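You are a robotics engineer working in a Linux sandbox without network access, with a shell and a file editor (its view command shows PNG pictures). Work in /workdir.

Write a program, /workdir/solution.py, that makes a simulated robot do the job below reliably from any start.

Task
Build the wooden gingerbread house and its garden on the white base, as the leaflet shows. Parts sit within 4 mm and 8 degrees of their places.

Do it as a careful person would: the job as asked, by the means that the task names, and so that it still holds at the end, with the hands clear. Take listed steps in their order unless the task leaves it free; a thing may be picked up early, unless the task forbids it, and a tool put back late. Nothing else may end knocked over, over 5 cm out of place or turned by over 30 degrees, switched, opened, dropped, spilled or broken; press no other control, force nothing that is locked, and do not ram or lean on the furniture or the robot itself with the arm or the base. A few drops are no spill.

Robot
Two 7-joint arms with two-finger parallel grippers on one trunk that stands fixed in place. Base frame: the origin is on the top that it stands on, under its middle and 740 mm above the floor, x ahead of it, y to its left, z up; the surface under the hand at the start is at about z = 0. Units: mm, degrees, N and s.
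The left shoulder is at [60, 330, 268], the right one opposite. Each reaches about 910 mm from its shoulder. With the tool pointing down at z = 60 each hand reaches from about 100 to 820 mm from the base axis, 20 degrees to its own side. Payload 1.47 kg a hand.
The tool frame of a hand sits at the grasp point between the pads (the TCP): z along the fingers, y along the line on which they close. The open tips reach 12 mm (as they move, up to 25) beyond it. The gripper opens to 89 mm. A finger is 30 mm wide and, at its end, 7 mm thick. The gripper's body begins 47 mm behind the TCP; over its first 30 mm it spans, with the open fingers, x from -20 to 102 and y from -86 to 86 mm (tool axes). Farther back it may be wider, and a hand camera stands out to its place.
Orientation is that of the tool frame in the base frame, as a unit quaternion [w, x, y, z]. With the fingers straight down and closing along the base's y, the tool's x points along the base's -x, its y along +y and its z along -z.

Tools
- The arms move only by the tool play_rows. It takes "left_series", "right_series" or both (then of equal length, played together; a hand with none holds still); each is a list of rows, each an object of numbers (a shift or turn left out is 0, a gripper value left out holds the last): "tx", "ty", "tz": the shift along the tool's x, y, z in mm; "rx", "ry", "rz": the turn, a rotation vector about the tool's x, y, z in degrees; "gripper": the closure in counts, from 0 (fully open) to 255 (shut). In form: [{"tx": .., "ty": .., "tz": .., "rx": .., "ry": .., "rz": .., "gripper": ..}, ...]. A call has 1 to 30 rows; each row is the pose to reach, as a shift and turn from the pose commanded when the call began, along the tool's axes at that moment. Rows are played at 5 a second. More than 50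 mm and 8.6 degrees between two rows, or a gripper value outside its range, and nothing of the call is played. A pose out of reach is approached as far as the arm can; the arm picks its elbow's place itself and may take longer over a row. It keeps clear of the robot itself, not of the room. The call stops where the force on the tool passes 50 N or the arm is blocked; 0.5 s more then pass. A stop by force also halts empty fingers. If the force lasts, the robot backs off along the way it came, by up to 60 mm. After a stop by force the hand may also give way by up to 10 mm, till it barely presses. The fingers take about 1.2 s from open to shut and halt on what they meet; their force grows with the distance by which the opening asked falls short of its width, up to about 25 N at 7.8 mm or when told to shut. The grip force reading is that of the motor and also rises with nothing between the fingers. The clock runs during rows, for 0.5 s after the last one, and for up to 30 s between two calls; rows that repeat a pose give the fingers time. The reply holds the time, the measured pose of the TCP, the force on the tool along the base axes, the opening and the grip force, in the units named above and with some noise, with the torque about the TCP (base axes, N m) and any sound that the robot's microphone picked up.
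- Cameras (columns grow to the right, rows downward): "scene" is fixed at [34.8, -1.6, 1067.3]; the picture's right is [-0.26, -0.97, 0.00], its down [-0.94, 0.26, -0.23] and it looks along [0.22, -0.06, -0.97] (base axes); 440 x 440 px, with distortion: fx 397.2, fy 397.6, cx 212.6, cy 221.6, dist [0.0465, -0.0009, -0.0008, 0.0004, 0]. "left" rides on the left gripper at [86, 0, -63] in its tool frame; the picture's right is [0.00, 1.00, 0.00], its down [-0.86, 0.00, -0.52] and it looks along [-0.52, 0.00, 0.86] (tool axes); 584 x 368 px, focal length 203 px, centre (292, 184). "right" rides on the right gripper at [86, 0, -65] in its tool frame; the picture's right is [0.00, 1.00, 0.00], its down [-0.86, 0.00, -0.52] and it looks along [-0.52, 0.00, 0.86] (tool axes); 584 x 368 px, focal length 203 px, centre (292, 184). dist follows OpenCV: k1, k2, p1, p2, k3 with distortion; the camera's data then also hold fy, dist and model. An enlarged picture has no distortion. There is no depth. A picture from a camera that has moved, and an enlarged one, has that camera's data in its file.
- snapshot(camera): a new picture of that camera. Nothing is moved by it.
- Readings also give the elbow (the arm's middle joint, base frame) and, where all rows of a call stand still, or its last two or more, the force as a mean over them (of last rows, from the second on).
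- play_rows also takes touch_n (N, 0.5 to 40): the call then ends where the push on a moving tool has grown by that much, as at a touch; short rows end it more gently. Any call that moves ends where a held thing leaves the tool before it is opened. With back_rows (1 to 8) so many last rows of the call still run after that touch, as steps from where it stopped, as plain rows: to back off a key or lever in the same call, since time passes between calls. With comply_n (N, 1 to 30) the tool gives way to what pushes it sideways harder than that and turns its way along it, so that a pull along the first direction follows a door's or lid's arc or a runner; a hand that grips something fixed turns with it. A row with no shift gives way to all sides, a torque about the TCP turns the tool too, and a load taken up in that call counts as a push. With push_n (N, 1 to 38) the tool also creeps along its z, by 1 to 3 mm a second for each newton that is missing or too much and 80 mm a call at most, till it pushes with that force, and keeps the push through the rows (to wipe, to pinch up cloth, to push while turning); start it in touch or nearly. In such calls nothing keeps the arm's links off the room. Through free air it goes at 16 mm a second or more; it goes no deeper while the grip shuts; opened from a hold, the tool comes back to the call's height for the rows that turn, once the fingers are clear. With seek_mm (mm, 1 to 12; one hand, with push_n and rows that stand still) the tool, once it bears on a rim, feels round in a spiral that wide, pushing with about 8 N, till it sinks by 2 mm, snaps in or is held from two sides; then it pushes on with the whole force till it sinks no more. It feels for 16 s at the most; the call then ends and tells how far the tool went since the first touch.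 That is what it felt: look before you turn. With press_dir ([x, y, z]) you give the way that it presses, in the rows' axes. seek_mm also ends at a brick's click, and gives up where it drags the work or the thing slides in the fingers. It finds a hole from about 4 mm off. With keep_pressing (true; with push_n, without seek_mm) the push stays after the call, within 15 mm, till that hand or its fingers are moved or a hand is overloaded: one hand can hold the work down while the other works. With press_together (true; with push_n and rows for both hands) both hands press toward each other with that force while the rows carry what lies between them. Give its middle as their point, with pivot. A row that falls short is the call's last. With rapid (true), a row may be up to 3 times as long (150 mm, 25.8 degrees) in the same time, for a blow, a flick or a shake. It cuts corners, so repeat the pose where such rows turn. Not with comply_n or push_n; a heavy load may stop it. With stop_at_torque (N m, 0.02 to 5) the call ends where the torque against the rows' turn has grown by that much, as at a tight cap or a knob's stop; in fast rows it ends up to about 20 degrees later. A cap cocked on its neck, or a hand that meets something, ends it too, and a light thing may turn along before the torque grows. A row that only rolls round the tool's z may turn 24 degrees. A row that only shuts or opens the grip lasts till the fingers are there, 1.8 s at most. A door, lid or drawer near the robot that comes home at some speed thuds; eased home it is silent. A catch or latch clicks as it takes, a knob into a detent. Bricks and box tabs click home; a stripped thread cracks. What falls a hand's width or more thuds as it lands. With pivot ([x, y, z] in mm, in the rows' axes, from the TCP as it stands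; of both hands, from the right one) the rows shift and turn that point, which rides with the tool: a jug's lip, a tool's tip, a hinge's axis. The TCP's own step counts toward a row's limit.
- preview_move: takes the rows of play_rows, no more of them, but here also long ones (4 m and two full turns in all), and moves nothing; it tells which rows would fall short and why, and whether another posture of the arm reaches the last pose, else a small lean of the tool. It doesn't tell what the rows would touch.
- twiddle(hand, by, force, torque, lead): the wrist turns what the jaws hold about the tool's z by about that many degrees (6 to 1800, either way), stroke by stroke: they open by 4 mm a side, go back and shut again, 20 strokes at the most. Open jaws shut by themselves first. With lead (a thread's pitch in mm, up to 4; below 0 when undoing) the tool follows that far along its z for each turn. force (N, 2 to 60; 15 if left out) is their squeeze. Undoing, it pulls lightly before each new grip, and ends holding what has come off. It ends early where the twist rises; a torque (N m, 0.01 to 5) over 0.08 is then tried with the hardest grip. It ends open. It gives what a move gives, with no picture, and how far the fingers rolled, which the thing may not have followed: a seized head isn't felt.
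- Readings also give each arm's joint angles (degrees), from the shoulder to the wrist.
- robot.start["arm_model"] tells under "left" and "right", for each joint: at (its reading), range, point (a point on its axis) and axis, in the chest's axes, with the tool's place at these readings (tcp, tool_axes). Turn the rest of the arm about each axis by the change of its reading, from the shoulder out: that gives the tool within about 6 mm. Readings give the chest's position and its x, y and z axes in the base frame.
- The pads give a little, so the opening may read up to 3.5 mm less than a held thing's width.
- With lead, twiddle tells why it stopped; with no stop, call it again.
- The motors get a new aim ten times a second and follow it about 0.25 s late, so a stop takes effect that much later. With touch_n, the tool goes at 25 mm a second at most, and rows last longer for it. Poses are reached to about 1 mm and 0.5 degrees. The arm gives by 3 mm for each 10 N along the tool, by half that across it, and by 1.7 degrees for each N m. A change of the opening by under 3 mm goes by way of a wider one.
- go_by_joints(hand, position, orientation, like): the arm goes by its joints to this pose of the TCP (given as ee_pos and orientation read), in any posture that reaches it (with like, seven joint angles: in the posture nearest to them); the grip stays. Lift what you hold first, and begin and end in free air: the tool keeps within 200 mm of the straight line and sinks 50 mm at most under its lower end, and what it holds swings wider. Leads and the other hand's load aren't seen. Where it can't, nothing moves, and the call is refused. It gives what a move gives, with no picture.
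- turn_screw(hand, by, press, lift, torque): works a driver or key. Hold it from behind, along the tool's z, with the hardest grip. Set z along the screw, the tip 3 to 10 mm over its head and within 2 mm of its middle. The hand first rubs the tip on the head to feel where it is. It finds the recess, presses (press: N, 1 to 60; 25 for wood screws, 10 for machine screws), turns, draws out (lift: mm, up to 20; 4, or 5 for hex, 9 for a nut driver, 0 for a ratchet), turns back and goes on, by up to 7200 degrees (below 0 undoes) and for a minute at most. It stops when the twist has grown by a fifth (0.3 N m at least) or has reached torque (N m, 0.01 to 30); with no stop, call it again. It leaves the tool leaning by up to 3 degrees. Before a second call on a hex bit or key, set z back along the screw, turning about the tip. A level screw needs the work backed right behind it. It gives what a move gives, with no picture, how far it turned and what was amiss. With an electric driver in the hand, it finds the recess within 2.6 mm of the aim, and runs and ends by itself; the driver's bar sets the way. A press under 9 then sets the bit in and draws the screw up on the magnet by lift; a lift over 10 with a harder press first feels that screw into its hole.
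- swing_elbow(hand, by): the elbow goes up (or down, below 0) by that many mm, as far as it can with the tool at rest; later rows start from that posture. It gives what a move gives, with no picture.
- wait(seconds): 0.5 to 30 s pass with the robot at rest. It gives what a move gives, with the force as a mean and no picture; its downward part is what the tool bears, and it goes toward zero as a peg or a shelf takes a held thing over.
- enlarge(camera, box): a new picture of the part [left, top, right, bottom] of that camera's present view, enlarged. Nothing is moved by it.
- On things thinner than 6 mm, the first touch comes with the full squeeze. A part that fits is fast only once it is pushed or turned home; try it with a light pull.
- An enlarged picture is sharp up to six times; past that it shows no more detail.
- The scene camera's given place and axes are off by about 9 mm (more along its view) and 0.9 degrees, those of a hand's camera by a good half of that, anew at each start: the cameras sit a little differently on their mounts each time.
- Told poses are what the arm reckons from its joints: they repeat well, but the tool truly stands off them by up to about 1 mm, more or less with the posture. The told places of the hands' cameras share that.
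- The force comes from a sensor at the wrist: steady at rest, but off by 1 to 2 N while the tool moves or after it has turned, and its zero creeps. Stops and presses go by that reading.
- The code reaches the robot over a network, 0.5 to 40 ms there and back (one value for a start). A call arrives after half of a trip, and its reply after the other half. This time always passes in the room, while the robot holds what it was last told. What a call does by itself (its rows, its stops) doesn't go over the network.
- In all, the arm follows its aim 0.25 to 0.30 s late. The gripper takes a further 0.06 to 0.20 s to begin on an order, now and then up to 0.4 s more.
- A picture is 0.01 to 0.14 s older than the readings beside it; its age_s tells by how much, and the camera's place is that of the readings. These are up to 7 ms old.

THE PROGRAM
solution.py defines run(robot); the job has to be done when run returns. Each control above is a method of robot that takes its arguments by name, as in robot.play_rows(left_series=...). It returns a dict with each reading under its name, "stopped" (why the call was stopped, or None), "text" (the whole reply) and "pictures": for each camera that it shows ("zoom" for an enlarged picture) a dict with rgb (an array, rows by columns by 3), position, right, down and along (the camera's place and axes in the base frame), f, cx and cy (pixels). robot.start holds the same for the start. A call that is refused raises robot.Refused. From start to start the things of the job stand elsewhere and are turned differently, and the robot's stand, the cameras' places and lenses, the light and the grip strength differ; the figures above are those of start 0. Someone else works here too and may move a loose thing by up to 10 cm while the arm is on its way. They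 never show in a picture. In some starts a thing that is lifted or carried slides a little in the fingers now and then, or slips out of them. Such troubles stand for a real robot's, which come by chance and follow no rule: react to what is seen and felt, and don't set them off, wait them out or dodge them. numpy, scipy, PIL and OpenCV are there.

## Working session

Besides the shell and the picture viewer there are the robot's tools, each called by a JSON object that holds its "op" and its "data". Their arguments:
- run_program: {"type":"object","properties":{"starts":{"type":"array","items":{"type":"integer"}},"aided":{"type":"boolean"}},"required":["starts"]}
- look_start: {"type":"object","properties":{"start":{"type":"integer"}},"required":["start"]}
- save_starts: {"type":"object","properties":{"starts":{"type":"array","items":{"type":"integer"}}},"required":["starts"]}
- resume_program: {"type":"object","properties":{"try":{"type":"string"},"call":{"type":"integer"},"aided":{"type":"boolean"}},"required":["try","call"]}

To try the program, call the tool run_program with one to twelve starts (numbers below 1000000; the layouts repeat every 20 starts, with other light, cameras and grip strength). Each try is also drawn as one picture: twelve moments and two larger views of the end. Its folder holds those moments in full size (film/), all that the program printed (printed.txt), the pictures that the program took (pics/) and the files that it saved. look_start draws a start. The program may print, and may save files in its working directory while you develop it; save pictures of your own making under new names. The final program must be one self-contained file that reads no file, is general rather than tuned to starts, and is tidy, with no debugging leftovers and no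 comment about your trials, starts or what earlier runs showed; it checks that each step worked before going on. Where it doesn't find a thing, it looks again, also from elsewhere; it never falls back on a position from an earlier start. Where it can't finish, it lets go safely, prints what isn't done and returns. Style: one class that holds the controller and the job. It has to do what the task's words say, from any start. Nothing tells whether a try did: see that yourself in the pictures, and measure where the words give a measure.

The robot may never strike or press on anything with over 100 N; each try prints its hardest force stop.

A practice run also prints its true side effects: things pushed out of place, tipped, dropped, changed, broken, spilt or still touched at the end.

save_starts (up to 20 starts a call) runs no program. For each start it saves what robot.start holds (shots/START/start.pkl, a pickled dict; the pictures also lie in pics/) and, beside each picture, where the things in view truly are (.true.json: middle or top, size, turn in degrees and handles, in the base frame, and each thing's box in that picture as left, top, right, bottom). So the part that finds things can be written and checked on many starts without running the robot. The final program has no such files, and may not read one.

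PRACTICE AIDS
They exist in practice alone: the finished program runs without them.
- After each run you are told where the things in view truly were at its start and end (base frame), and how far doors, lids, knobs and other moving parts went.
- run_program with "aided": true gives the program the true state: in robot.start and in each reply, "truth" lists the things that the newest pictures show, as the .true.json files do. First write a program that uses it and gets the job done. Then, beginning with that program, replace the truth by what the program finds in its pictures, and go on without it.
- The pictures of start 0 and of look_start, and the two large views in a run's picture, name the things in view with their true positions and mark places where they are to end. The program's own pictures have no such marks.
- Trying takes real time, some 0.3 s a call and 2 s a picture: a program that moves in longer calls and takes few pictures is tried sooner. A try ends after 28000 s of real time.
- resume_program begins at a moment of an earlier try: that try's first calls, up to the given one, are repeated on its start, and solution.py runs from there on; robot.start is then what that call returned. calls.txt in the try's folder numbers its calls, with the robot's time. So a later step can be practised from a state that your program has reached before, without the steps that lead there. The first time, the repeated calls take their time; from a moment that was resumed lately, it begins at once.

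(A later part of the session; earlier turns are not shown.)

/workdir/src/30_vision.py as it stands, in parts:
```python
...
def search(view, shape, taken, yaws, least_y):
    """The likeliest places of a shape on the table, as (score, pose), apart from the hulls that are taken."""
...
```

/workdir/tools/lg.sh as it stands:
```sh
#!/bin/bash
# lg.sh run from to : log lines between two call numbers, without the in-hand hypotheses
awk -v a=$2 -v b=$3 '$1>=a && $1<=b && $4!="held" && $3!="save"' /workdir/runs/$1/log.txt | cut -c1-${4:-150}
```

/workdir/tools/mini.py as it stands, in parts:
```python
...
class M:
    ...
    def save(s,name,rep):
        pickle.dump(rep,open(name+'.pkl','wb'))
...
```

```bash
cd /workdir && tools/lg.sh 040_start193 160 345 100 | cut -d' ' -f1,3-12 | sed 's/ M\[.*//' | grep -v "^[0-9]* #[0-9]* look" ; for d in runs/03[346]* runs/040*; do grep -A1 "site site" $d/log.txt | grep -B0 "look ridge" | awk '{printf "%s ", substr($6,1,4)}' | cut -c6-30; done | tr '\n' '|'
```

```text
162 hold [1.15 -0.46 3.54 -0.04 -0.16 0.05]
169 hold [-0.58 -0.48 8.56 -0.17 -0.07 0.14]
170 #43 site site 0.92(0.92 0.98) n481 [0.89 -0.40 -0.51 -0.11
172 lower [4.66 0.42 14.84 0.22 -0.27 0.07] F[-0.4, 0.4, 0.7]
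177 hold [-1.91 -0.21 12.33 -0.09 -0.24 0.02]
178 #48 site site 0.93(0.93 0.98) n563 [-0.21 0.00 -0.21 0.02
180 lower [-0.31 0.61 10.62 -0.02 0.36 0.19] F[0.3, 0.2, 0.6]
181 lower [-0.05 0.44 10.63 -0.16 0.23 -0.08] F[0.1, -0.3, 0.5]
184 lower [1.66 0.48 10.47 0.05 -0.21 -0.12] F[-0.4, -0.2, 0.4]
185 lower [0.78 0.49 10.56 0.14 -0.14 -0.11] F[0.1, 0.8, 0.9]
188 lower [-0.47 0.13 10.57 0.05 -0.21 -0.12] F[-0.3, 0.4, 0.8]
189 lower [-0.62 0.37 10.57 0.05 -0.21 -0.12] F[-0.2, -0.8, 0.7]
192 lower [-0.11 1.54 10.66 0.07 -0.13 0.37] F[-0.1, 0.2, 0.5]
193 lower [0.08 1.49 10.66 0.07 -0.13 0.37] F[-0.1, 0.0, 0.2]
196 lower [-0.56 -0.93 10.84 -0.34 0.09 -0.10] F[0.3, 0.1, 0.4]
197 lower [-0.64 -0.33 10.74 -0.19 0.06 0.01] F[0.9, 0.5, 0.9]
200 lower [1.98 0.66 10.56 -0.02 -0.12 -0.13] F[-0.6, -0.1, 0.2]
201 lower [1.83 0.90 10.84 0.16 0.19 -0.03] F[-0.3, 0.3, 0.8]
204 lower [-1.27 -0.16 10.76 -0.02 -0.12 -0.13] F[0.0, 0.5, 0.3]
205 lower [-1.37 -0.14 10.76 -0.02 -0.12 -0.13] F[-0.1, 0.2, 0.6]
208 lower [1.90 -1.21 10.67 0.05 -0.21 -0.12] F[0.4, 0.2, 0.5]
209 lower [1.81 -1.08 10.68 0.26 -0.31 0.07] F[0.4, 0.3, 0.8]
212 lower [-2.06 1.10 11.22 -0.26 0.31 0.16] F[-0.7, 0.0, 0.3]
217 hold [-5.28 0.34 22.26 -0.22 0.05 0.15]
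218 #53 site site 0.93(0.93 0.98) n589 [0.18 -0.06 0.20 -0.10
220 lower [-0.34 -0.27 0.74 -0.32 -0.06 -0.08] F[-0.1, 0.1, 0.4]
226 #54 site site 0.92(0.92 0.88) n1371 [-0.28 -0.11 0.15 0.27
226 placed side wall [-0.66 0.16 -1.02 0.18 0.10 -0.17]
226 ===== gable wall right 36.34 [0.00 0.00 119.38 180.00 0.00
242 grasp [-0.21 -0.21 0.20 0.00 -0.18 0.08] F[0.2, 0.3, 0.2]
246 hold [-0.14 -0.12 -0.05 -0.10 -0.15 -0.07]
253 hold [-0.38 -0.26 0.25 -0.15 -0.18 -0.14]
254 #66 site site 0.75(0.75 0.87) n1960 [-0.54 0.37 0.31 0.07
256 lower [0.57 0.63 26.36 0.23 -0.29 0.23] F[0.5, 0.0, -0.5]
257 lower [0.99 0.64 25.06 0.23 -0.29 0.23] F[0.0, 0.0, -0.2]
258 lower [0.81 0.13 24.26 -0.10 -0.14 0.11] F[-0.3, -0.5, 0.8]
261 lower [0.28 0.17 25.86 0.15 0.07 0.00] F[0.4, -0.4, 0.7]
262 lower [1.08 0.47 24.16 0.25 -0.06 0.00] F[-0.1, -0.2, 0.1]
263 lower [1.01 0.19 23.86 0.11 -0.27 0.00] F[-0.1, -0.3, 0.1]
266 lower [1.49 0.17 26.86 -0.05 0.32 -0.11] F[-0.4, -0.4, -0.4]
267 lower [2.02 0.39 25.96 0.06 0.31 0.00] F[0.0, -0.2, 0.2]
270 lower [-0.39 1.47 26.26 -0.08 0.09 0.12] F[-0.1, -0.1, -0.7]
271 lower [0.65 0.95 25.56 -0.09 -0.02 0.11] F[-0.1, -0.7, 0.4]
274 lower [0.74 0.15 26.46 0.24 -0.17 -0.23] F[0.1, 0.2, -0.2]
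275 lower [1.05 -1.02 25.16 -0.20 -0.01 -0.23] F[0.2, -0.2, -0.2]
276 lower [1.24 -0.90 24.36 -0.01 -0.38 -0.23] F[0.1, -0.6, -0.2]
281 hold [-0.32 -0.30 -0.15 -0.17 0.01 -0.13]
282 #71 site site 0.76(0.76 0.85) n2006 [-0.20 0.34 -0.11 0.06
284 lower [-0.04 0.83 26.18 0.30 -0.15 -0.03] F[-0.1, -0.1, -0.4]
285 lower [0.65 0.48 24.77 0.21 0.09 -0.25] F[0.1, -0.5, 0.5]
286 lower [-0.31 0.55 24.88 0.02 0.46 -0.14] F[0.2, -0.9, 0.4]
289 lower [0.90 0.52 26.68 -0.18 -0.33 0.32] F[0.0, 0.3, -0.5]
290 lower [0.31 0.62 25.98 0.10 0.10 0.32] F[0.1, -0.1, -0.7]
293 lower [-0.88 0.95 55.48 0.06 -0.24 -0.25] F[0.2, 0.3, -0.8]
294 lower [-1.08 0.99 26.08 0.07 -0.12 -0.25] F[0.2, -0.6, 0.2]
295 lower [-0.92 0.77 24.78 -0.07 -0.34 -0.25] F[0.3, -1.0, 0.7]
296 lower [-1.11 0.91 24.58 0.15 -0.48 -0.14] F[0.7, 0.0, -1.0]
299 lower [0.22 1.20 27.18 -0.14 0.02 0.20] F[0.1, -0.5, -0.4]
300 lower [0.19 1.52 25.98 -0.14 0.02 0.20] F[0.0, -0.9, 0.0]
301 lower [-0.30 1.64 25.68 -0.14 0.02 0.09] F[0.2, -0.8, 0.3]
304 lower [-0.19 -1.24 33.47 -0.12 0.25 -0.02] F[0.0, -0.1, -0.8]
305 lower [0.15 -0.95 31.47 -0.14 0.02 -0.03] F[0.6, -0.1, 0.3]
306 lower [-0.17 -0.76 31.27 -0.02 0.12 0.09] F[0.1, 0.0, -0.2]
309 lower [1.23 1.44 49.48 -0.24 0.14 -0.02] F[-0.2, -0.1, 0.7]
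310 lower [0.03 1.28 48.28 -0.23 0.26 -0.02] F[0.3, -0.1, -0.4]
311 lower [0.59 1.58 34.18 -0.13 0.13 0.09] F[0.0, -0.2, -0.6]
312 lower [0.89 0.96 33.58 -0.24 0.14 0.09] F[-0.2, -0.7, 0.1]
315 lower [-1.86 0.36 30.88 0.40 -0.27 -0.48] F[1.0, 0.6, -0.8]
316 lower [-1.90 0.02 30.08 0.21 0.09 -0.37] F[0.9, -0.4, 0.4]
319 lower [0.77 -0.85 33.07 -0.03 0.00 0.09] F[-0.1, 0.3, -0.8]
320 lower [0.82 -1.07 32.17 -0.03 0.00 0.09] F[-0.3, -0.3, 0.2]
323 lower [-1.01 2.06 49.19 0.05 -0.35 0.09] F[-0.4, -0.2, 0.5]
324 lower [-0.89 2.10 48.99 0.15 -0.48 0.09] F[0.3, 0.2, 1.0]
329 hold [-0.47 -0.33 6.99 -0.23 0.45 -0.16]
330 #76 site site 0.77(0.77 0.87) n1913 [0.45 -0.52 0.09 -0.27
332 lower [-0.43 -0.24 26.42 -0.28 0.13 -0.06] F[0.7, -0.9, 0.1]
333 lower [-0.30 0.47 25.32 0.07 0.21 -0.18] F[0.1, -0.5, 0.1]
334 lower [-0.86 0.01 24.22 0.06 0.10 -0.29] F[0.9, -0.2, 0.9]
335 lower [0.56 0.17 23.52 0.07 0.21 -0.41] F[-0.3, -0.4, 0.4]
339 lower [1.01 -0.40 -0.07 -0.50 0.27 0.17] F[0.0, 0.0, 0.6]
345 #77 site site 0.88(0.88 0.84) n1844 [-0.42 -0.04 -0.16 0.06
345 placed gable wall [0.20 -0.50 -0.08 -0.17 -0.14 -0.06]
345 ===== gable wall left 39.19 [0.00 0.00 119.38 180.00 0.00
 0.95 | 0.92 | 0.83 | 0.87 | 0.86 | 0.89 | 0.80 || 0.66 | 0.64 | 0.87 | 0.93 | 0.91 | 0.93 | 0.88 | 0.86 | 0.89 | 0.91 | 0.89 | 0.91 | 0.91 | 0.83 | 0.92 | 0.89 | 0.62 | 0.85 | 0.92 | 0.91 | 0.93 | 0.92 | 0.21  0.28  0.29  0.24  | 0.93 | 0.91 | 0.84 | 0.62 | 0.92 | 0.85 | 0.88 |
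```

```bash
cd /workdir && cat > tools/pecks.py <<'E'
import sys,re,glob
for f in sorted(sum((glob.glob(f'/workdir/runs/{p}*/log.txt') for p in sys.argv[2:]),[])):
    cur=None; out=[]
    for l in open(f):
        if '=====' in l:
            cur=sys.argv[1] in l
            if cur: out=[re.search(r'===== .* ((?:left|right|-)+) ',l)[1][0]]
        elif cur and ' lower ' in l:
            x=[float(a) for a in re.findall(r'-?\d+\.\d+',l)]; out.append('(%.1f %.1f z%.1f y%.1f)'%(x[0],x[1],x[2],x[5]))
        elif cur and ' placed ' in l:
            x=[float(a) for a in re.findall(r'-?\d+\.\d+',l)]; print(f.split('/')[-2][1:].replace('start',''),' '.join(out)[:420]); cur=False
E
python3 tools/pecks.py "tree base" 034 036 040; grep -n -i "tree" src/20_shapes.py; grep -n "SLOTS\|def base" -A3 src/20_shapes.py | head -40
```

```text
34_116 r (-0.6 -0.0 z-0.3 y-0.0)
34_117 l (0.2 -0.0 z10.6 y0.2) (-0.2 0.3 z10.3 y0.1) (2.1 -0.4 z11.5 y0.2) (-1.3 0.2 z-0.2 y-0.3)
34_118 l (0.1 0.4 z-0.5 y0.3)
34_119 l (-0.4 0.1 z9.8 y-0.0) (-0.5 -0.2 z-0.6 y-0.0)
34_120 l (-0.3 -0.5 z-0.4 y0.1)
34_122 l (-0.1 0.1 z10.4 y0.2) (0.2 -0.1 z10.5 y0.2) (1.6 0.2 z11.4 y-0.3) (-1.2 -0.5 z10.5 y0.2) (-1.1 -0.4 z10.4 y0.2) (-0.4 0.4 z-0.6 y-0.3)
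34_124 l (-0.2 0.1 z10.8 y0.0) (-0.2 -0.2 z0.0 y-0.1)
34_127 l (-0.1 0.1 z11.2 y0.2) (1.9 0.7 z12.3 y-0.4) (-0.8 -0.1 z0.7 y0.2)
34_128 l (-0.3 -0.1 z-0.9 y-0.2)
34_129 l (-0.3 0.6 z-0.2 y-0.1)
34_130 l (-0.0 -0.4 z10.3 y0.1) (-0.0 -0.2 z-0.2 y0.1)
34_134 l (-0.4 0.2 z10.3 y-0.2) (-0.4 0.1 z10.3 y-0.2) (1.9 -0.3 z11.5 y0.2) (-1.4 0.2 z-0.1 y0.1)
36_149 l (-0.2 0.3 z10.6 y-0.2) (-0.1 0.3 z10.5 y-0.2) (1.3 1.3 z11.7 y0.3) (-1.3 0.1 z-0.6 y0.1)
36_150 l (-0.1 -0.2 z10.6 y-0.1) (-0.1 -0.2 z10.4 y-0.1) (1.2 0.5 z11.4 y0.3) (-1.3 -0.2 z10.4 y-0.1) (-1.2 -0.5 z10.6 y-0.2) (-0.3 0.4 z10.3 y0.2) (-0.2 0.5 z10.3 y0.1) (0.1 -0.4 z10.8 y0.1) (0.2 -0.3 z10.7 y0.1) (-0.7 0.3 z-0.2 y-0.2)
36_153 r (-0.3 -0.1 z-1.0 y-0.0)
36_156 r (-0.2 0.2 z-0.8 y-0.1)
40_162 l (0.6 -0.7 z10.5 y-0.1) (0.6 -0.8 z10.5 y0.1) (0.4 -0.7 z10.8 y-0.1) (0.0 -0.3 z10.4 y0.1) (2.7 -0.9 z10.9 y0.1) (2.7 -0.9 z10.9 y0.1) (-1.1 -0.6 z10.1 y0.1) (-1.0 -0.2 z9.9 y0.1) (0.7 0.1 z10.7 y-0.4) (0.6 -0.0 z10.7 y-0.4) (-0.4 -0.1 z9.1 y-0.0) (-0.3 0.0 z-1.1 y-0.0)
40_168 l (-0.0 0.1 z0.1 y0.1)
40_170 l (-0.2 0.0 z-0.1 y0.3)
40_173 r (-0.5 0.4 z10.7 y0.1) (-0.7 0.5 z10.6 y0.1) (-0.6 -0.2 z10.7 y-0.1) (-0.5 -0.0 z10.3 y-0.2) (-1.9 0.5 z11.1 y-0.1) (-0.6 0.7 z-0.6 y0.3)
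40_176 r (-0.5 0.2 z-0.1 y-0.1)
40_189 l (0.1 0.3 z-0.3 y0.1)
40_190 l (0.2 -0.5 z10.8 y-0.2) (0.1 -0.7 z10.7 y-0.2) (2.1 -0.3 z11.2 y0.3) (-1.6 -0.4 z-0.8 y-0.2)
40_193 r (0.1 0.2 z-0.9 y0.1)
40_209 l (-0.1 -0.0 z-0.8 y-0.3)
140:        "tree base": cookie([(20, 0), (20, 12.2), (32, 12.2), (12.4, 66), (6.6, 66), (4.6, 62), (4.6, 37.8)], GREEN),
141:        "tree top": cookie([(4.6, 26.7), (4.6, 4), (6.6, 0), (31.9, 0), (2, 82)], GREEN),
167:PLATES = ("side wall", "gable wall", "door", "figure", "tree base", "tree top")
175:         + [("ridge", HOUSE @ shift(z=139.3)), ("chimney", HOUSE @ shift(z=160.9)), ("tree base", shift(86, 50, 10)),
176:            ("tree top", shift(86, 50, 22) @ turn("z", 90))]
```

```bash
cd /workdir && cat > /tmp/pk.py <<'E'
import sys,re,glob,numpy as np
from PIL import Image,ImageDraw
kinds=["side wall","door","figure","tree base","candy post","tree top"]
im=Image.new('RGB',(1260,560),'white'); d=ImageDraw.Draw(im)
for k,kind in enumerate(kinds):
    cx,cy=210+420*(k%3),140+280*(k//3); d.text((cx-200,cy-135),kind,fill='black')
    for g in range(-2,3): d.line([cx+g*70,cy-130,cx+g*70,cy+130],fill='#ddd' if g else '#888')
    for g in range(-1,2): d.line([cx-200,cy+g*70,cx+200,cy+g*70],fill='#ddd' if g else '#888')
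    S=[];F=[]
    for f in sorted(sum((glob.glob(f'/workdir/runs/{p}*/log.txt') for p in ('029','033','034','036','040')),[])):
        cur=None
        for l in open(f):
            if '=====' in l: cur=kind in l; hand=re.search(r'===== .* ((?:left|right|-)+) ',l)[1].split('-')[-1]
            elif cur and ' lower ' in l:
                x=[float(a) for a in re.findall(r'-?\d+\.\d+',l)]; ok=abs(x[2])<2.2
                (S if ok else F).append(x[:6]+[hand=='left'])
                px,py=cx+70*x[0],cy-70*x[1]; c='green' if ok else 'orange' if x[2]<11 else 'red'
                (d.ellipse if hand=='left' else d.rectangle)([px-3,py-3,px+3,py+3],outline=c,fill=c if hand=='left' else None)
    S=np.array(S);F=np.array(F); print(kind,len(S),len(F),'L',S[S[:,6]>0].mean(0).round(2)[:3],'R',S[S[:,6]==0].mean(0).round(2)[:3],S.std(0).round(2)[:3])
im.save('v/pecks.png')
E
python3 /tmp/pk.py; sed -n 128,182p src/20_shapes.py
```

```text
side wall 88 51 L [ 0.08 -0.08 -0.08] R [ 0.12 -0.2  -0.14] [0.33 0.32 0.47]
door 43 49 L [-0.1  -0.26 -0.23] R [-0.05 -0.25 -0.34] [0.34 0.31 0.31]
figure 41 8 L [ 0.02 -0.06  0.26] R [-0.03  0.17 -0.02] [0.27 0.38 0.59]
tree base 40 60 L [-0.38  0.07 -0.24] R [-0.33  0.18 -0.51] [0.45 0.28 0.43]
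candy post 80 25 L [0.26 0.06 0.33] R [ 0.28 -0.02  0.24] [0.42 0.25 0.51]
tree top 37 9 L [ 0.25  0.07 -0.29] R [ 0.26 -0.14 -0.39] [0.31 0.31 0.76]
                            [rectangle(0, 52.8, 32, 30) + [(-16, 37.8)], [(-15, 52.8), (15, 52.8)], [(0, 39), (0, 67)],
                             scallops(34, 4, 80.8, -5)]),
        "gable wall": cookie([(39.4, 0), (41.4, 4), (41.4, 35), (50.6, 35), (50.6, 4), (52.6, 0), (65, 0), (65, 70),
                              (43.05, 88.42), (48.6, 95.1), (49.6, 101.2), (45, 105.05), (39.15, 103.05), (33.55, 96.39),
                              (0, 124.54)], GINGER,
                             [[(-58.4, 67.2), (0, 116.2), (58.4, 67.2)], arc(0, 78.1, 13, 0, 360, 17),
                              [(-12, 78.1), (12, 78.1)], [(0, 66), (0, 90)]]),
        "door": cookie([(17, 0)] + arc(0, 46, 17, 0, 90, 7), RED,
                       [[(13.7, 15.7)] + arc(0, 46, 13.7, 0, 180, 9) + [(-13.7, 15.7)]]),
        "figure": cookie([(20, 0), (20, 15), (18.5, 15.2), (18.2, 21), (11.3, 37.3), (11.3, 43.5)]
                         + arc(20.8, 49.8, 6.2, -90, 90, 7) + [(9.3, 56)] + arc(0, 68.7, 11.6, -55, 90, 9), GINGER,
                         [[(x, 46), (x, 54)] for x in (-20.1, 20.1)]),
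        "tree base": cookie([(20, 0), (20, 12.2), (32, 12.2), (12.4, 66), (6.6, 66), (4.6, 62), (4.6, 37.8)], GREEN),
        "tree top": cookie([(4.6, 26.7), (4.6, 4), (6.6, 0), (31.9, 0), (2, 82)], GREEN),
        "roof panel": joined(prism(rectangle(0, 0, 98, 128), 0, 6, CHOCOLATE,
                                   [rectangle(0, y, 13.4, 10.3) for y in (-44, 44)]),
                             lathe([(9.8, 6), (9.1, 19.5), (5.3, 25)], [RED, RED]),
                             *[icing(scallops(58, 7, x * way, 6 * way)[:, ::-1], 6.3) for x in (12, 34.3) for way in (1, -1)]),
        "ridge": joined(moved(prism(outline_of([(0, 15.1), (18, 0), (18, 10.9), (11, 21.6)]), -62, 62, WHITE),
                              turn("x", 90)), prism(rectangle(0, 0, 8.1, 8.1), 21.6, 36, WHITE)),
        "chimney": joined(prism(rectangle(0, 0, 22, 22), 0, 32, RED, [rectangle(0, 0, 9.3, 9.3)], 2),
                          *[moved(icing([(-10, z), (10, z)], 11.1, .7), turn("z", angle) @ turn("x", 90))
                            for z in (8, 16, 24) for angle in range(0, 360, 90)]),
        "candy post": lathe([(2.9, 0), (4, 1.3), (4, 15), (4, 19), (4, 23), (4, 27), (4, 31), (4, 35), (4, 39.6),
                             (7.1, 39.6), (10.9, 44.5), (10.9, 52.5), (8.2, 57.6), (5.5, 60)],
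                            [SHADED_WHITE] * 2 + [RED, SHADED_WHITE] * 3 + [YELLOW] * 5),
    }


def thinned(points, cell):
    return points[np.unique(np.round(points / cell), axis=0, return_index=True)[1]]


SHAPES = make_shapes()
CLOUDS = {kind: thinned(np.vstack([shape["edge"], shape["skin"]]), 4) for kind, shape in SHAPES.items()}
HULLS = {kind: thinned(corners[ConvexHull(corners).vertices], 3) for kind, shape in SHAPES.items()
         for corners in [shape["triangles"].reshape(-1, 3)]}
MIDDLES = {kind: (hull.min(0) + hull.max(0)) / 2 for kind, hull in HULLS.items()}
FURNITURE = ("base", "rack", "tray", "leaflet")
PLATES = ("side wall", "gable wall", "door", "figure", "tree base", "tree top")

# The leaflet's steps in order: each part and its pose on the base.
HOUSE = shift(-40, 25, 0)
STEPS = ([("side wall", HOUSE @ shift(x, 0, 10) @ turn("z", 90)) for x in (46, -46)]
         + [("gable wall", HOUSE @ shift(0, y, 22)) for y in (44, -44)]
         + [("door", shift(-40, -31.5, 10))]
         + [("roof panel", HOUSE @ turn("z", angle) @ shift(z=146.54) @ turn("y", 40) @ shift(50)) for angle in (180, 0)]
         + [("ridge", HOUSE @ shift(z=139.3)), ("chimney", HOUSE @ shift(z=160.9)), ("tree base", shift(86, 50, 10)),
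            ("tree top", shift(86, 50, 22) @ turn("z", 90))]
         + [("candy post", shift(x, -74, 10)) for x in (-88, 8)] + [("figure", shift(78, -58, 10))])
RACK = ([(kind, shift(-52, 68 * row - 102, 10)) for row, kind in enumerate(["side wall"] * 2 + ["gable wall"] * 2)]
        + [(kind, shift(85, 68 * row - 102, 10)) for row, kind in enumerate(PLATES[2:])])


def below(shape, height):
```

View /workdir/v/pecks.png

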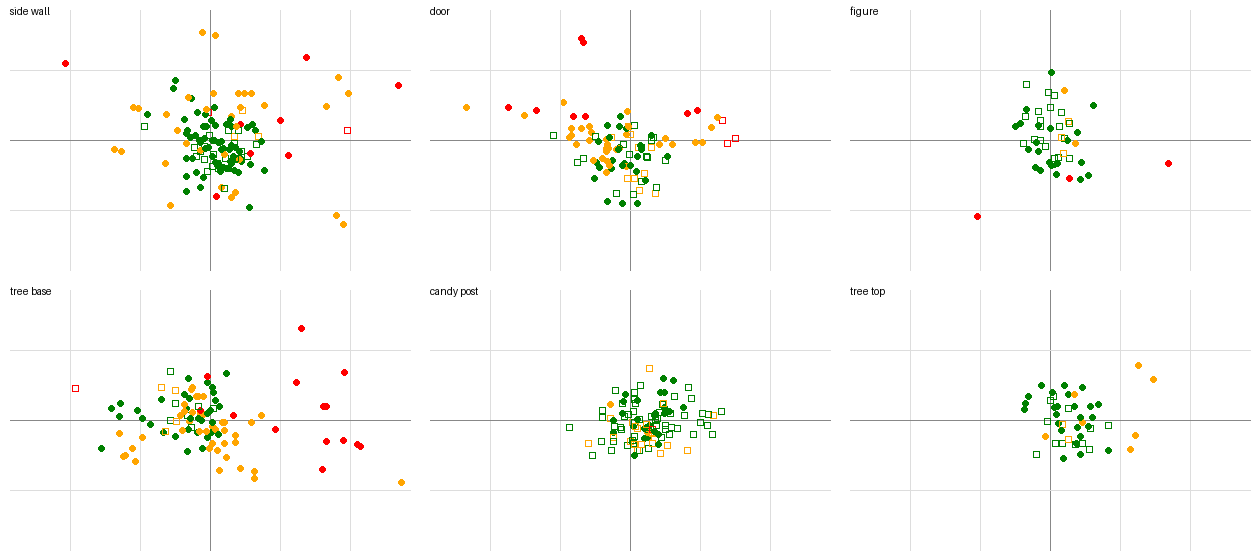

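```bash
cd /workdir && cat > /tmp/pk2.py <<'E'
import sys,re,glob,numpy as np
np.set_printoptions(suppress=True,precision=2)
for kind in ["side wall","gable wall","door","figure","tree base","candy post","tree top"]:
    P=[];H=[]
    for f in sorted(sum((glob.glob(f'/workdir/runs/{p}*/log.txt') for p in ('033','034','036','040')),[])):
        cur=None
        for l in open(f):
            x=[float(a) for a in re.findall(r'-?\d+\.\d+',l)]
            if '=====' in l: cur=kind in l
            elif cur and ' hold ' in l and len(x)==6: H.append(x)
            elif cur and 'placed '+kind in l: P.append(x); cur=False
    print(kind,'placed',np.median(P,0),np.std(P,0)[:3],'hold',np.median(H,0))
E
python3 /tmp/pk2.py; grep -n "tree base" runs/040_start162/log.txt | head -12; cat tools/show.py
```

```text
side wall placed [-0.17  0.03 -0.45  0.04  0.02 -0.01] [0.36 0.27 0.31] hold [-0.11  0.05  0.04  0.    0.05 -0.03]
gable wall placed [ 0.32 -0.02 -0.16 -0.07 -0.08  0.07] [0.29 0.39 0.31] hold [-0.05  0.   -0.02  0.   -0.01 -0.02]
door placed [ 0.    0.66 -0.6   1.17 -0.05  0.12] [0.23 0.16 0.2 ] hold [-0.61  0.    0.17 -0.01 -0.08 -0.03]
figure placed [-0.21  0.01  0.31  0.01  0.39  0.03] [0.3  0.35 0.49] hold [-0.04 -0.05  0.01  0.02 -0.09 -0.01]
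tree base placed [-0.21 -0.06 -0.82  0.18 -0.28  0.01] [0.38 0.2  0.51] hold [-0.23  0.13  0.07  0.   -0.12  0.02]
candy post placed [ 0.03  0.02  0.48  0.02  0.49 -0.04] [0.31 0.33 0.46] hold [ 0.26 -0.02 -0.63 -0.01  0.12  0.01]
tree top placed [ 0.11  0.08 -0.53 -0.05 -0.02  0.04] [0.21 0.22 0.58] hold [-0.09 -0.03  0.01 -0.01 -0.06  0.01]
215:373 528s ===== tree base left 59.19 [0.00 0.00 67.38 180.00 0.00 0.00]
216:380 537s #130 look tree base 0.89(0.89 0.91) n243 [-0.96 -0.01 0.11 0.35 -0.08 -0.29]
217:383 539s #131 look tree base 0.90(0.90 0.91) n321 [0.04 -0.08 0.01 0.02 0.03 -0.15]
219:392 551s #132 held tree base 0.71(0.76 0.71) n48 [0.11 0.37 0.04 -0.12 0.08 0.11]
220:392 551s #133 held tree base 0.75(0.81 0.71) n46 [-0.18 0.40 1.35 -0.10 -0.15 0.06]
221:392 551s #134 held tree base 0.74(0.79 0.71) n48 [0.10 0.38 1.14 -0.11 -0.58 0.09]
222:392 551s #135 held tree base 0.76(0.81 0.71) n48 [-0.07 0.35 -1.70 -0.12 -0.31 0.10]
224:397 557s #136 held tree base 0.88(0.88 0.81) n72 [0.29 0.38 0.10 -0.05 0.19 0.09]
225:397 557s #137 held tree base 0.89(0.89 0.81) n72 [-0.05 0.42 1.29 0.00 -0.10 0.03]
226:397 557s #138 held tree base 0.88(0.88 0.81) n72 [0.13 0.40 1.16 -0.01 -0.32 0.06]
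227:397 557s #139 held tree base 0.89(0.89 0.81) n70 [0.02 -0.02 -2.87 0.04 0.07 -0.02]
239:415 577s #141 held tree base 0.56(0.56 0.79) n54 [-0.01 -0.20 0.10 0.15 -0.01 -0.14]
exec(open('/workdir/tools/dev.py').read())
# show.py size run n n [run n ..]  (n or n:k for view k)
size=int(sys.argv[1]); ims=[]; lab=[]
for a in sys.argv[2:]:
    if 'start' in a: run=a; continue
    n=int(a.split(':')[0]); k=record(run,n)
    for v in ([k.views[int(a.split(':')[1])]] if ':' in a else k.views[-2:]): ims.append(overlay(v,[moved(k.shape,k.pose)],k.others,size=size,crop=False)); lab.append(f'{run[-2:]} {n} {k.tag} {k.name}')
tile(ims,'/workdir/v/a.png',labels=lab)
```

```bash
cd /workdir && grep -n "def cookie" -A14 src/20_shapes.py; grep -n "def fit_shape" -A62 src/30_vision.py; python3 tools/show.py 500 040_start162 130 136
```

```text
98:def cookie(half, paint, lines=()):
99-    """An upright plate, 8 mm thick along y, with the same icing on both faces."""
100-    piping = [moved(icing(line, 4.3), turn("y", angle)) for line in lines for angle in (0, 180)]
101-    return moved(joined(prism(outline_of(half), -4, 4, paint), *piping), turn("x", 90))
102-
103-
104-def scallops(reach, count, level, depth):
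105-    along = np.linspace(0, count, 4 * count + 1)
106-    return np.c_[reach * (2 * along / count - 1), level + depth * abs(np.sin(np.pi * along))]
107-
108-
109-def snow():
110-    """The top layer of the base."""
111-    slots = [rectangle(-86, 25, 8.6, 124.7), rectangle(6, 25, 8.6, 124.7), rectangle(-40, -31.5, 34.8, 8.6),
112-             rectangle(86, 50, 40.8, 8.6), rectangle(78, -58, 40.8, 8.6), arc(-88, -74, 4.3), arc(8, -74, 4.3)]
119:def fit_shape(shape, pose, views, others, spread, about, starts=24):
120-    """Fits a shape to the views' edges. The pose is known within `spread` (six numbers, in the frame `about`).
121-
122-    A seventh unknown lets the whole outline swell a little, so that a thin part's distance isn't judged by its thickness.
123-    Returns the pose, how much of the outline shows, the share of it and of the skin that the pictures confirm, and the
124-    doubt that remains.
125-    """
126-    spread, total = np.r_[spread, SWELL], np.zeros(7)
127-    result = SimpleNamespace(pose=pose, score=0.0, latest=0.0, outline=0.0, skin=0.0, shown=0.0, points=0,
128-                             doubt=np.diag(spread[:6] ** 2))
129-    random = np.random.default_rng(0)
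130-    for share, tries in ((1, starts), (.35, starts // 3), (.08, 0)):
131-        placed, rows = moved(shape, result.pose), []
132-        for view in views:
133-            edges = edges_in(view, placed, others, about)
134-            result.shown = max(result.shown, edges.shown * (not tries))
135-            if len(edges.places) > 3:
136-                reach = int(np.clip(2 * share * np.percentile(length(edges.motion * spread), 90), 4, 80))
137-                rows.append((edges.motion, edges.scale, edges.weight, edges.rim | edges.piped,
138-                             *edge_candidates(view, edges, reach)))
139-        if not rows:
140-            return result
141-        motion, scale, weight, bold, offsets, quality = (np.concatenate(part).astype(np.float32) for part in zip(*rows))
142-        sharpest = np.hypot(.55, .13 * scale)
143-        trust = weight / (3 * sharpest) ** 2
144-        products = (motion[:, :, None] * motion[:, None]).reshape(-1, 49)
145-        leverage = trust * (products @ np.linalg.inv((trust @ products).reshape(7, 7) + np.diag(spread ** -2.0)).ravel())
146-        vote = weight * np.sqrt(np.minimum(leverage / (leverage.mean() + 1e-12), 16)) + 1e-9
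147-        guesses = np.vstack([np.zeros(7), random.normal(size=(tries, 7)) * spread * share * .8])
148-        for blur in (.4, .28, .2, .14, .1, .06, .03, 0, 0, 0):
149-            width = np.hypot(sharpest, blur * share * length(motion * spread)).astype(np.float32)
150-            miss = (offsets - (guesses.astype(np.float32) @ motion.T)[..., None]) / width[:, None]
151-            match = quality * np.exp(-.5 * np.minimum(miss ** 2, 60))
152-            target, match = offsets[np.arange(len(offsets)), match.argmax(2)], match.max(2)
153-            normal = ((match * trust) @ products).reshape(-1, 7, 7) + np.diag(spread ** -2.0)
154-            pull = (match * trust * target) @ motion - total / spread ** 2
155-            guesses = np.linalg.solve(normal, pull[..., None])[..., 0]
156-        best = np.argmax(np.sqrt(match) @ vote / vote.sum() - .004 * np.sum(((guesses + total) / spread) ** 2, 1))
157-        total[:6] += guesses[best, :6]
158-        result.pose = nudge(steps(about @ nudge(guesses[best, :6]) @ inverse(about) @ result.pose))
159-        about = about @ nudge(guesses[best, :6])
160-    miss = (offsets - (motion @ guesses[best])[:, None]) / np.hypot(.55, .35 * scale)[:, None]
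161-    confirmed = np.minimum(2 * quality * np.exp(-.5 * np.minimum(miss ** 2, 60)), 1).max(1)
162-    vote, newest = vote * (.25 + bold), slice(-len(rows[-1][0]), None)
163-    result.outline = float(np.average(confirmed, weights=vote))
164-    result.latest = float(np.average(confirmed[newest], weights=vote[newest]))
165-    result.skin = skin_agreement(moved(shape, result.pose), views, others)
166-    result.score = result.outline * (.4 + .6 * min(result.skin / .8, 1))
167-    result.points, result.doubt = len(weight), np.linalg.inv(normal[best])[:6, :6]
168-    return result
169-
170-
171-def score_of(fit):
172-    return fit.score
173-
174-
175-def as_finding(fit, kind):
176-    """Makes a fit a finding of a thing that wasn't known to be there. It counts for less if little of the thing shows."""
177-    fit.kind, fit.score = kind, fit.score * min(fit.shown / .55, 1) ** .7
178-    return fit
179-
180-
181-def skin_agreement(shape, views, others):
```

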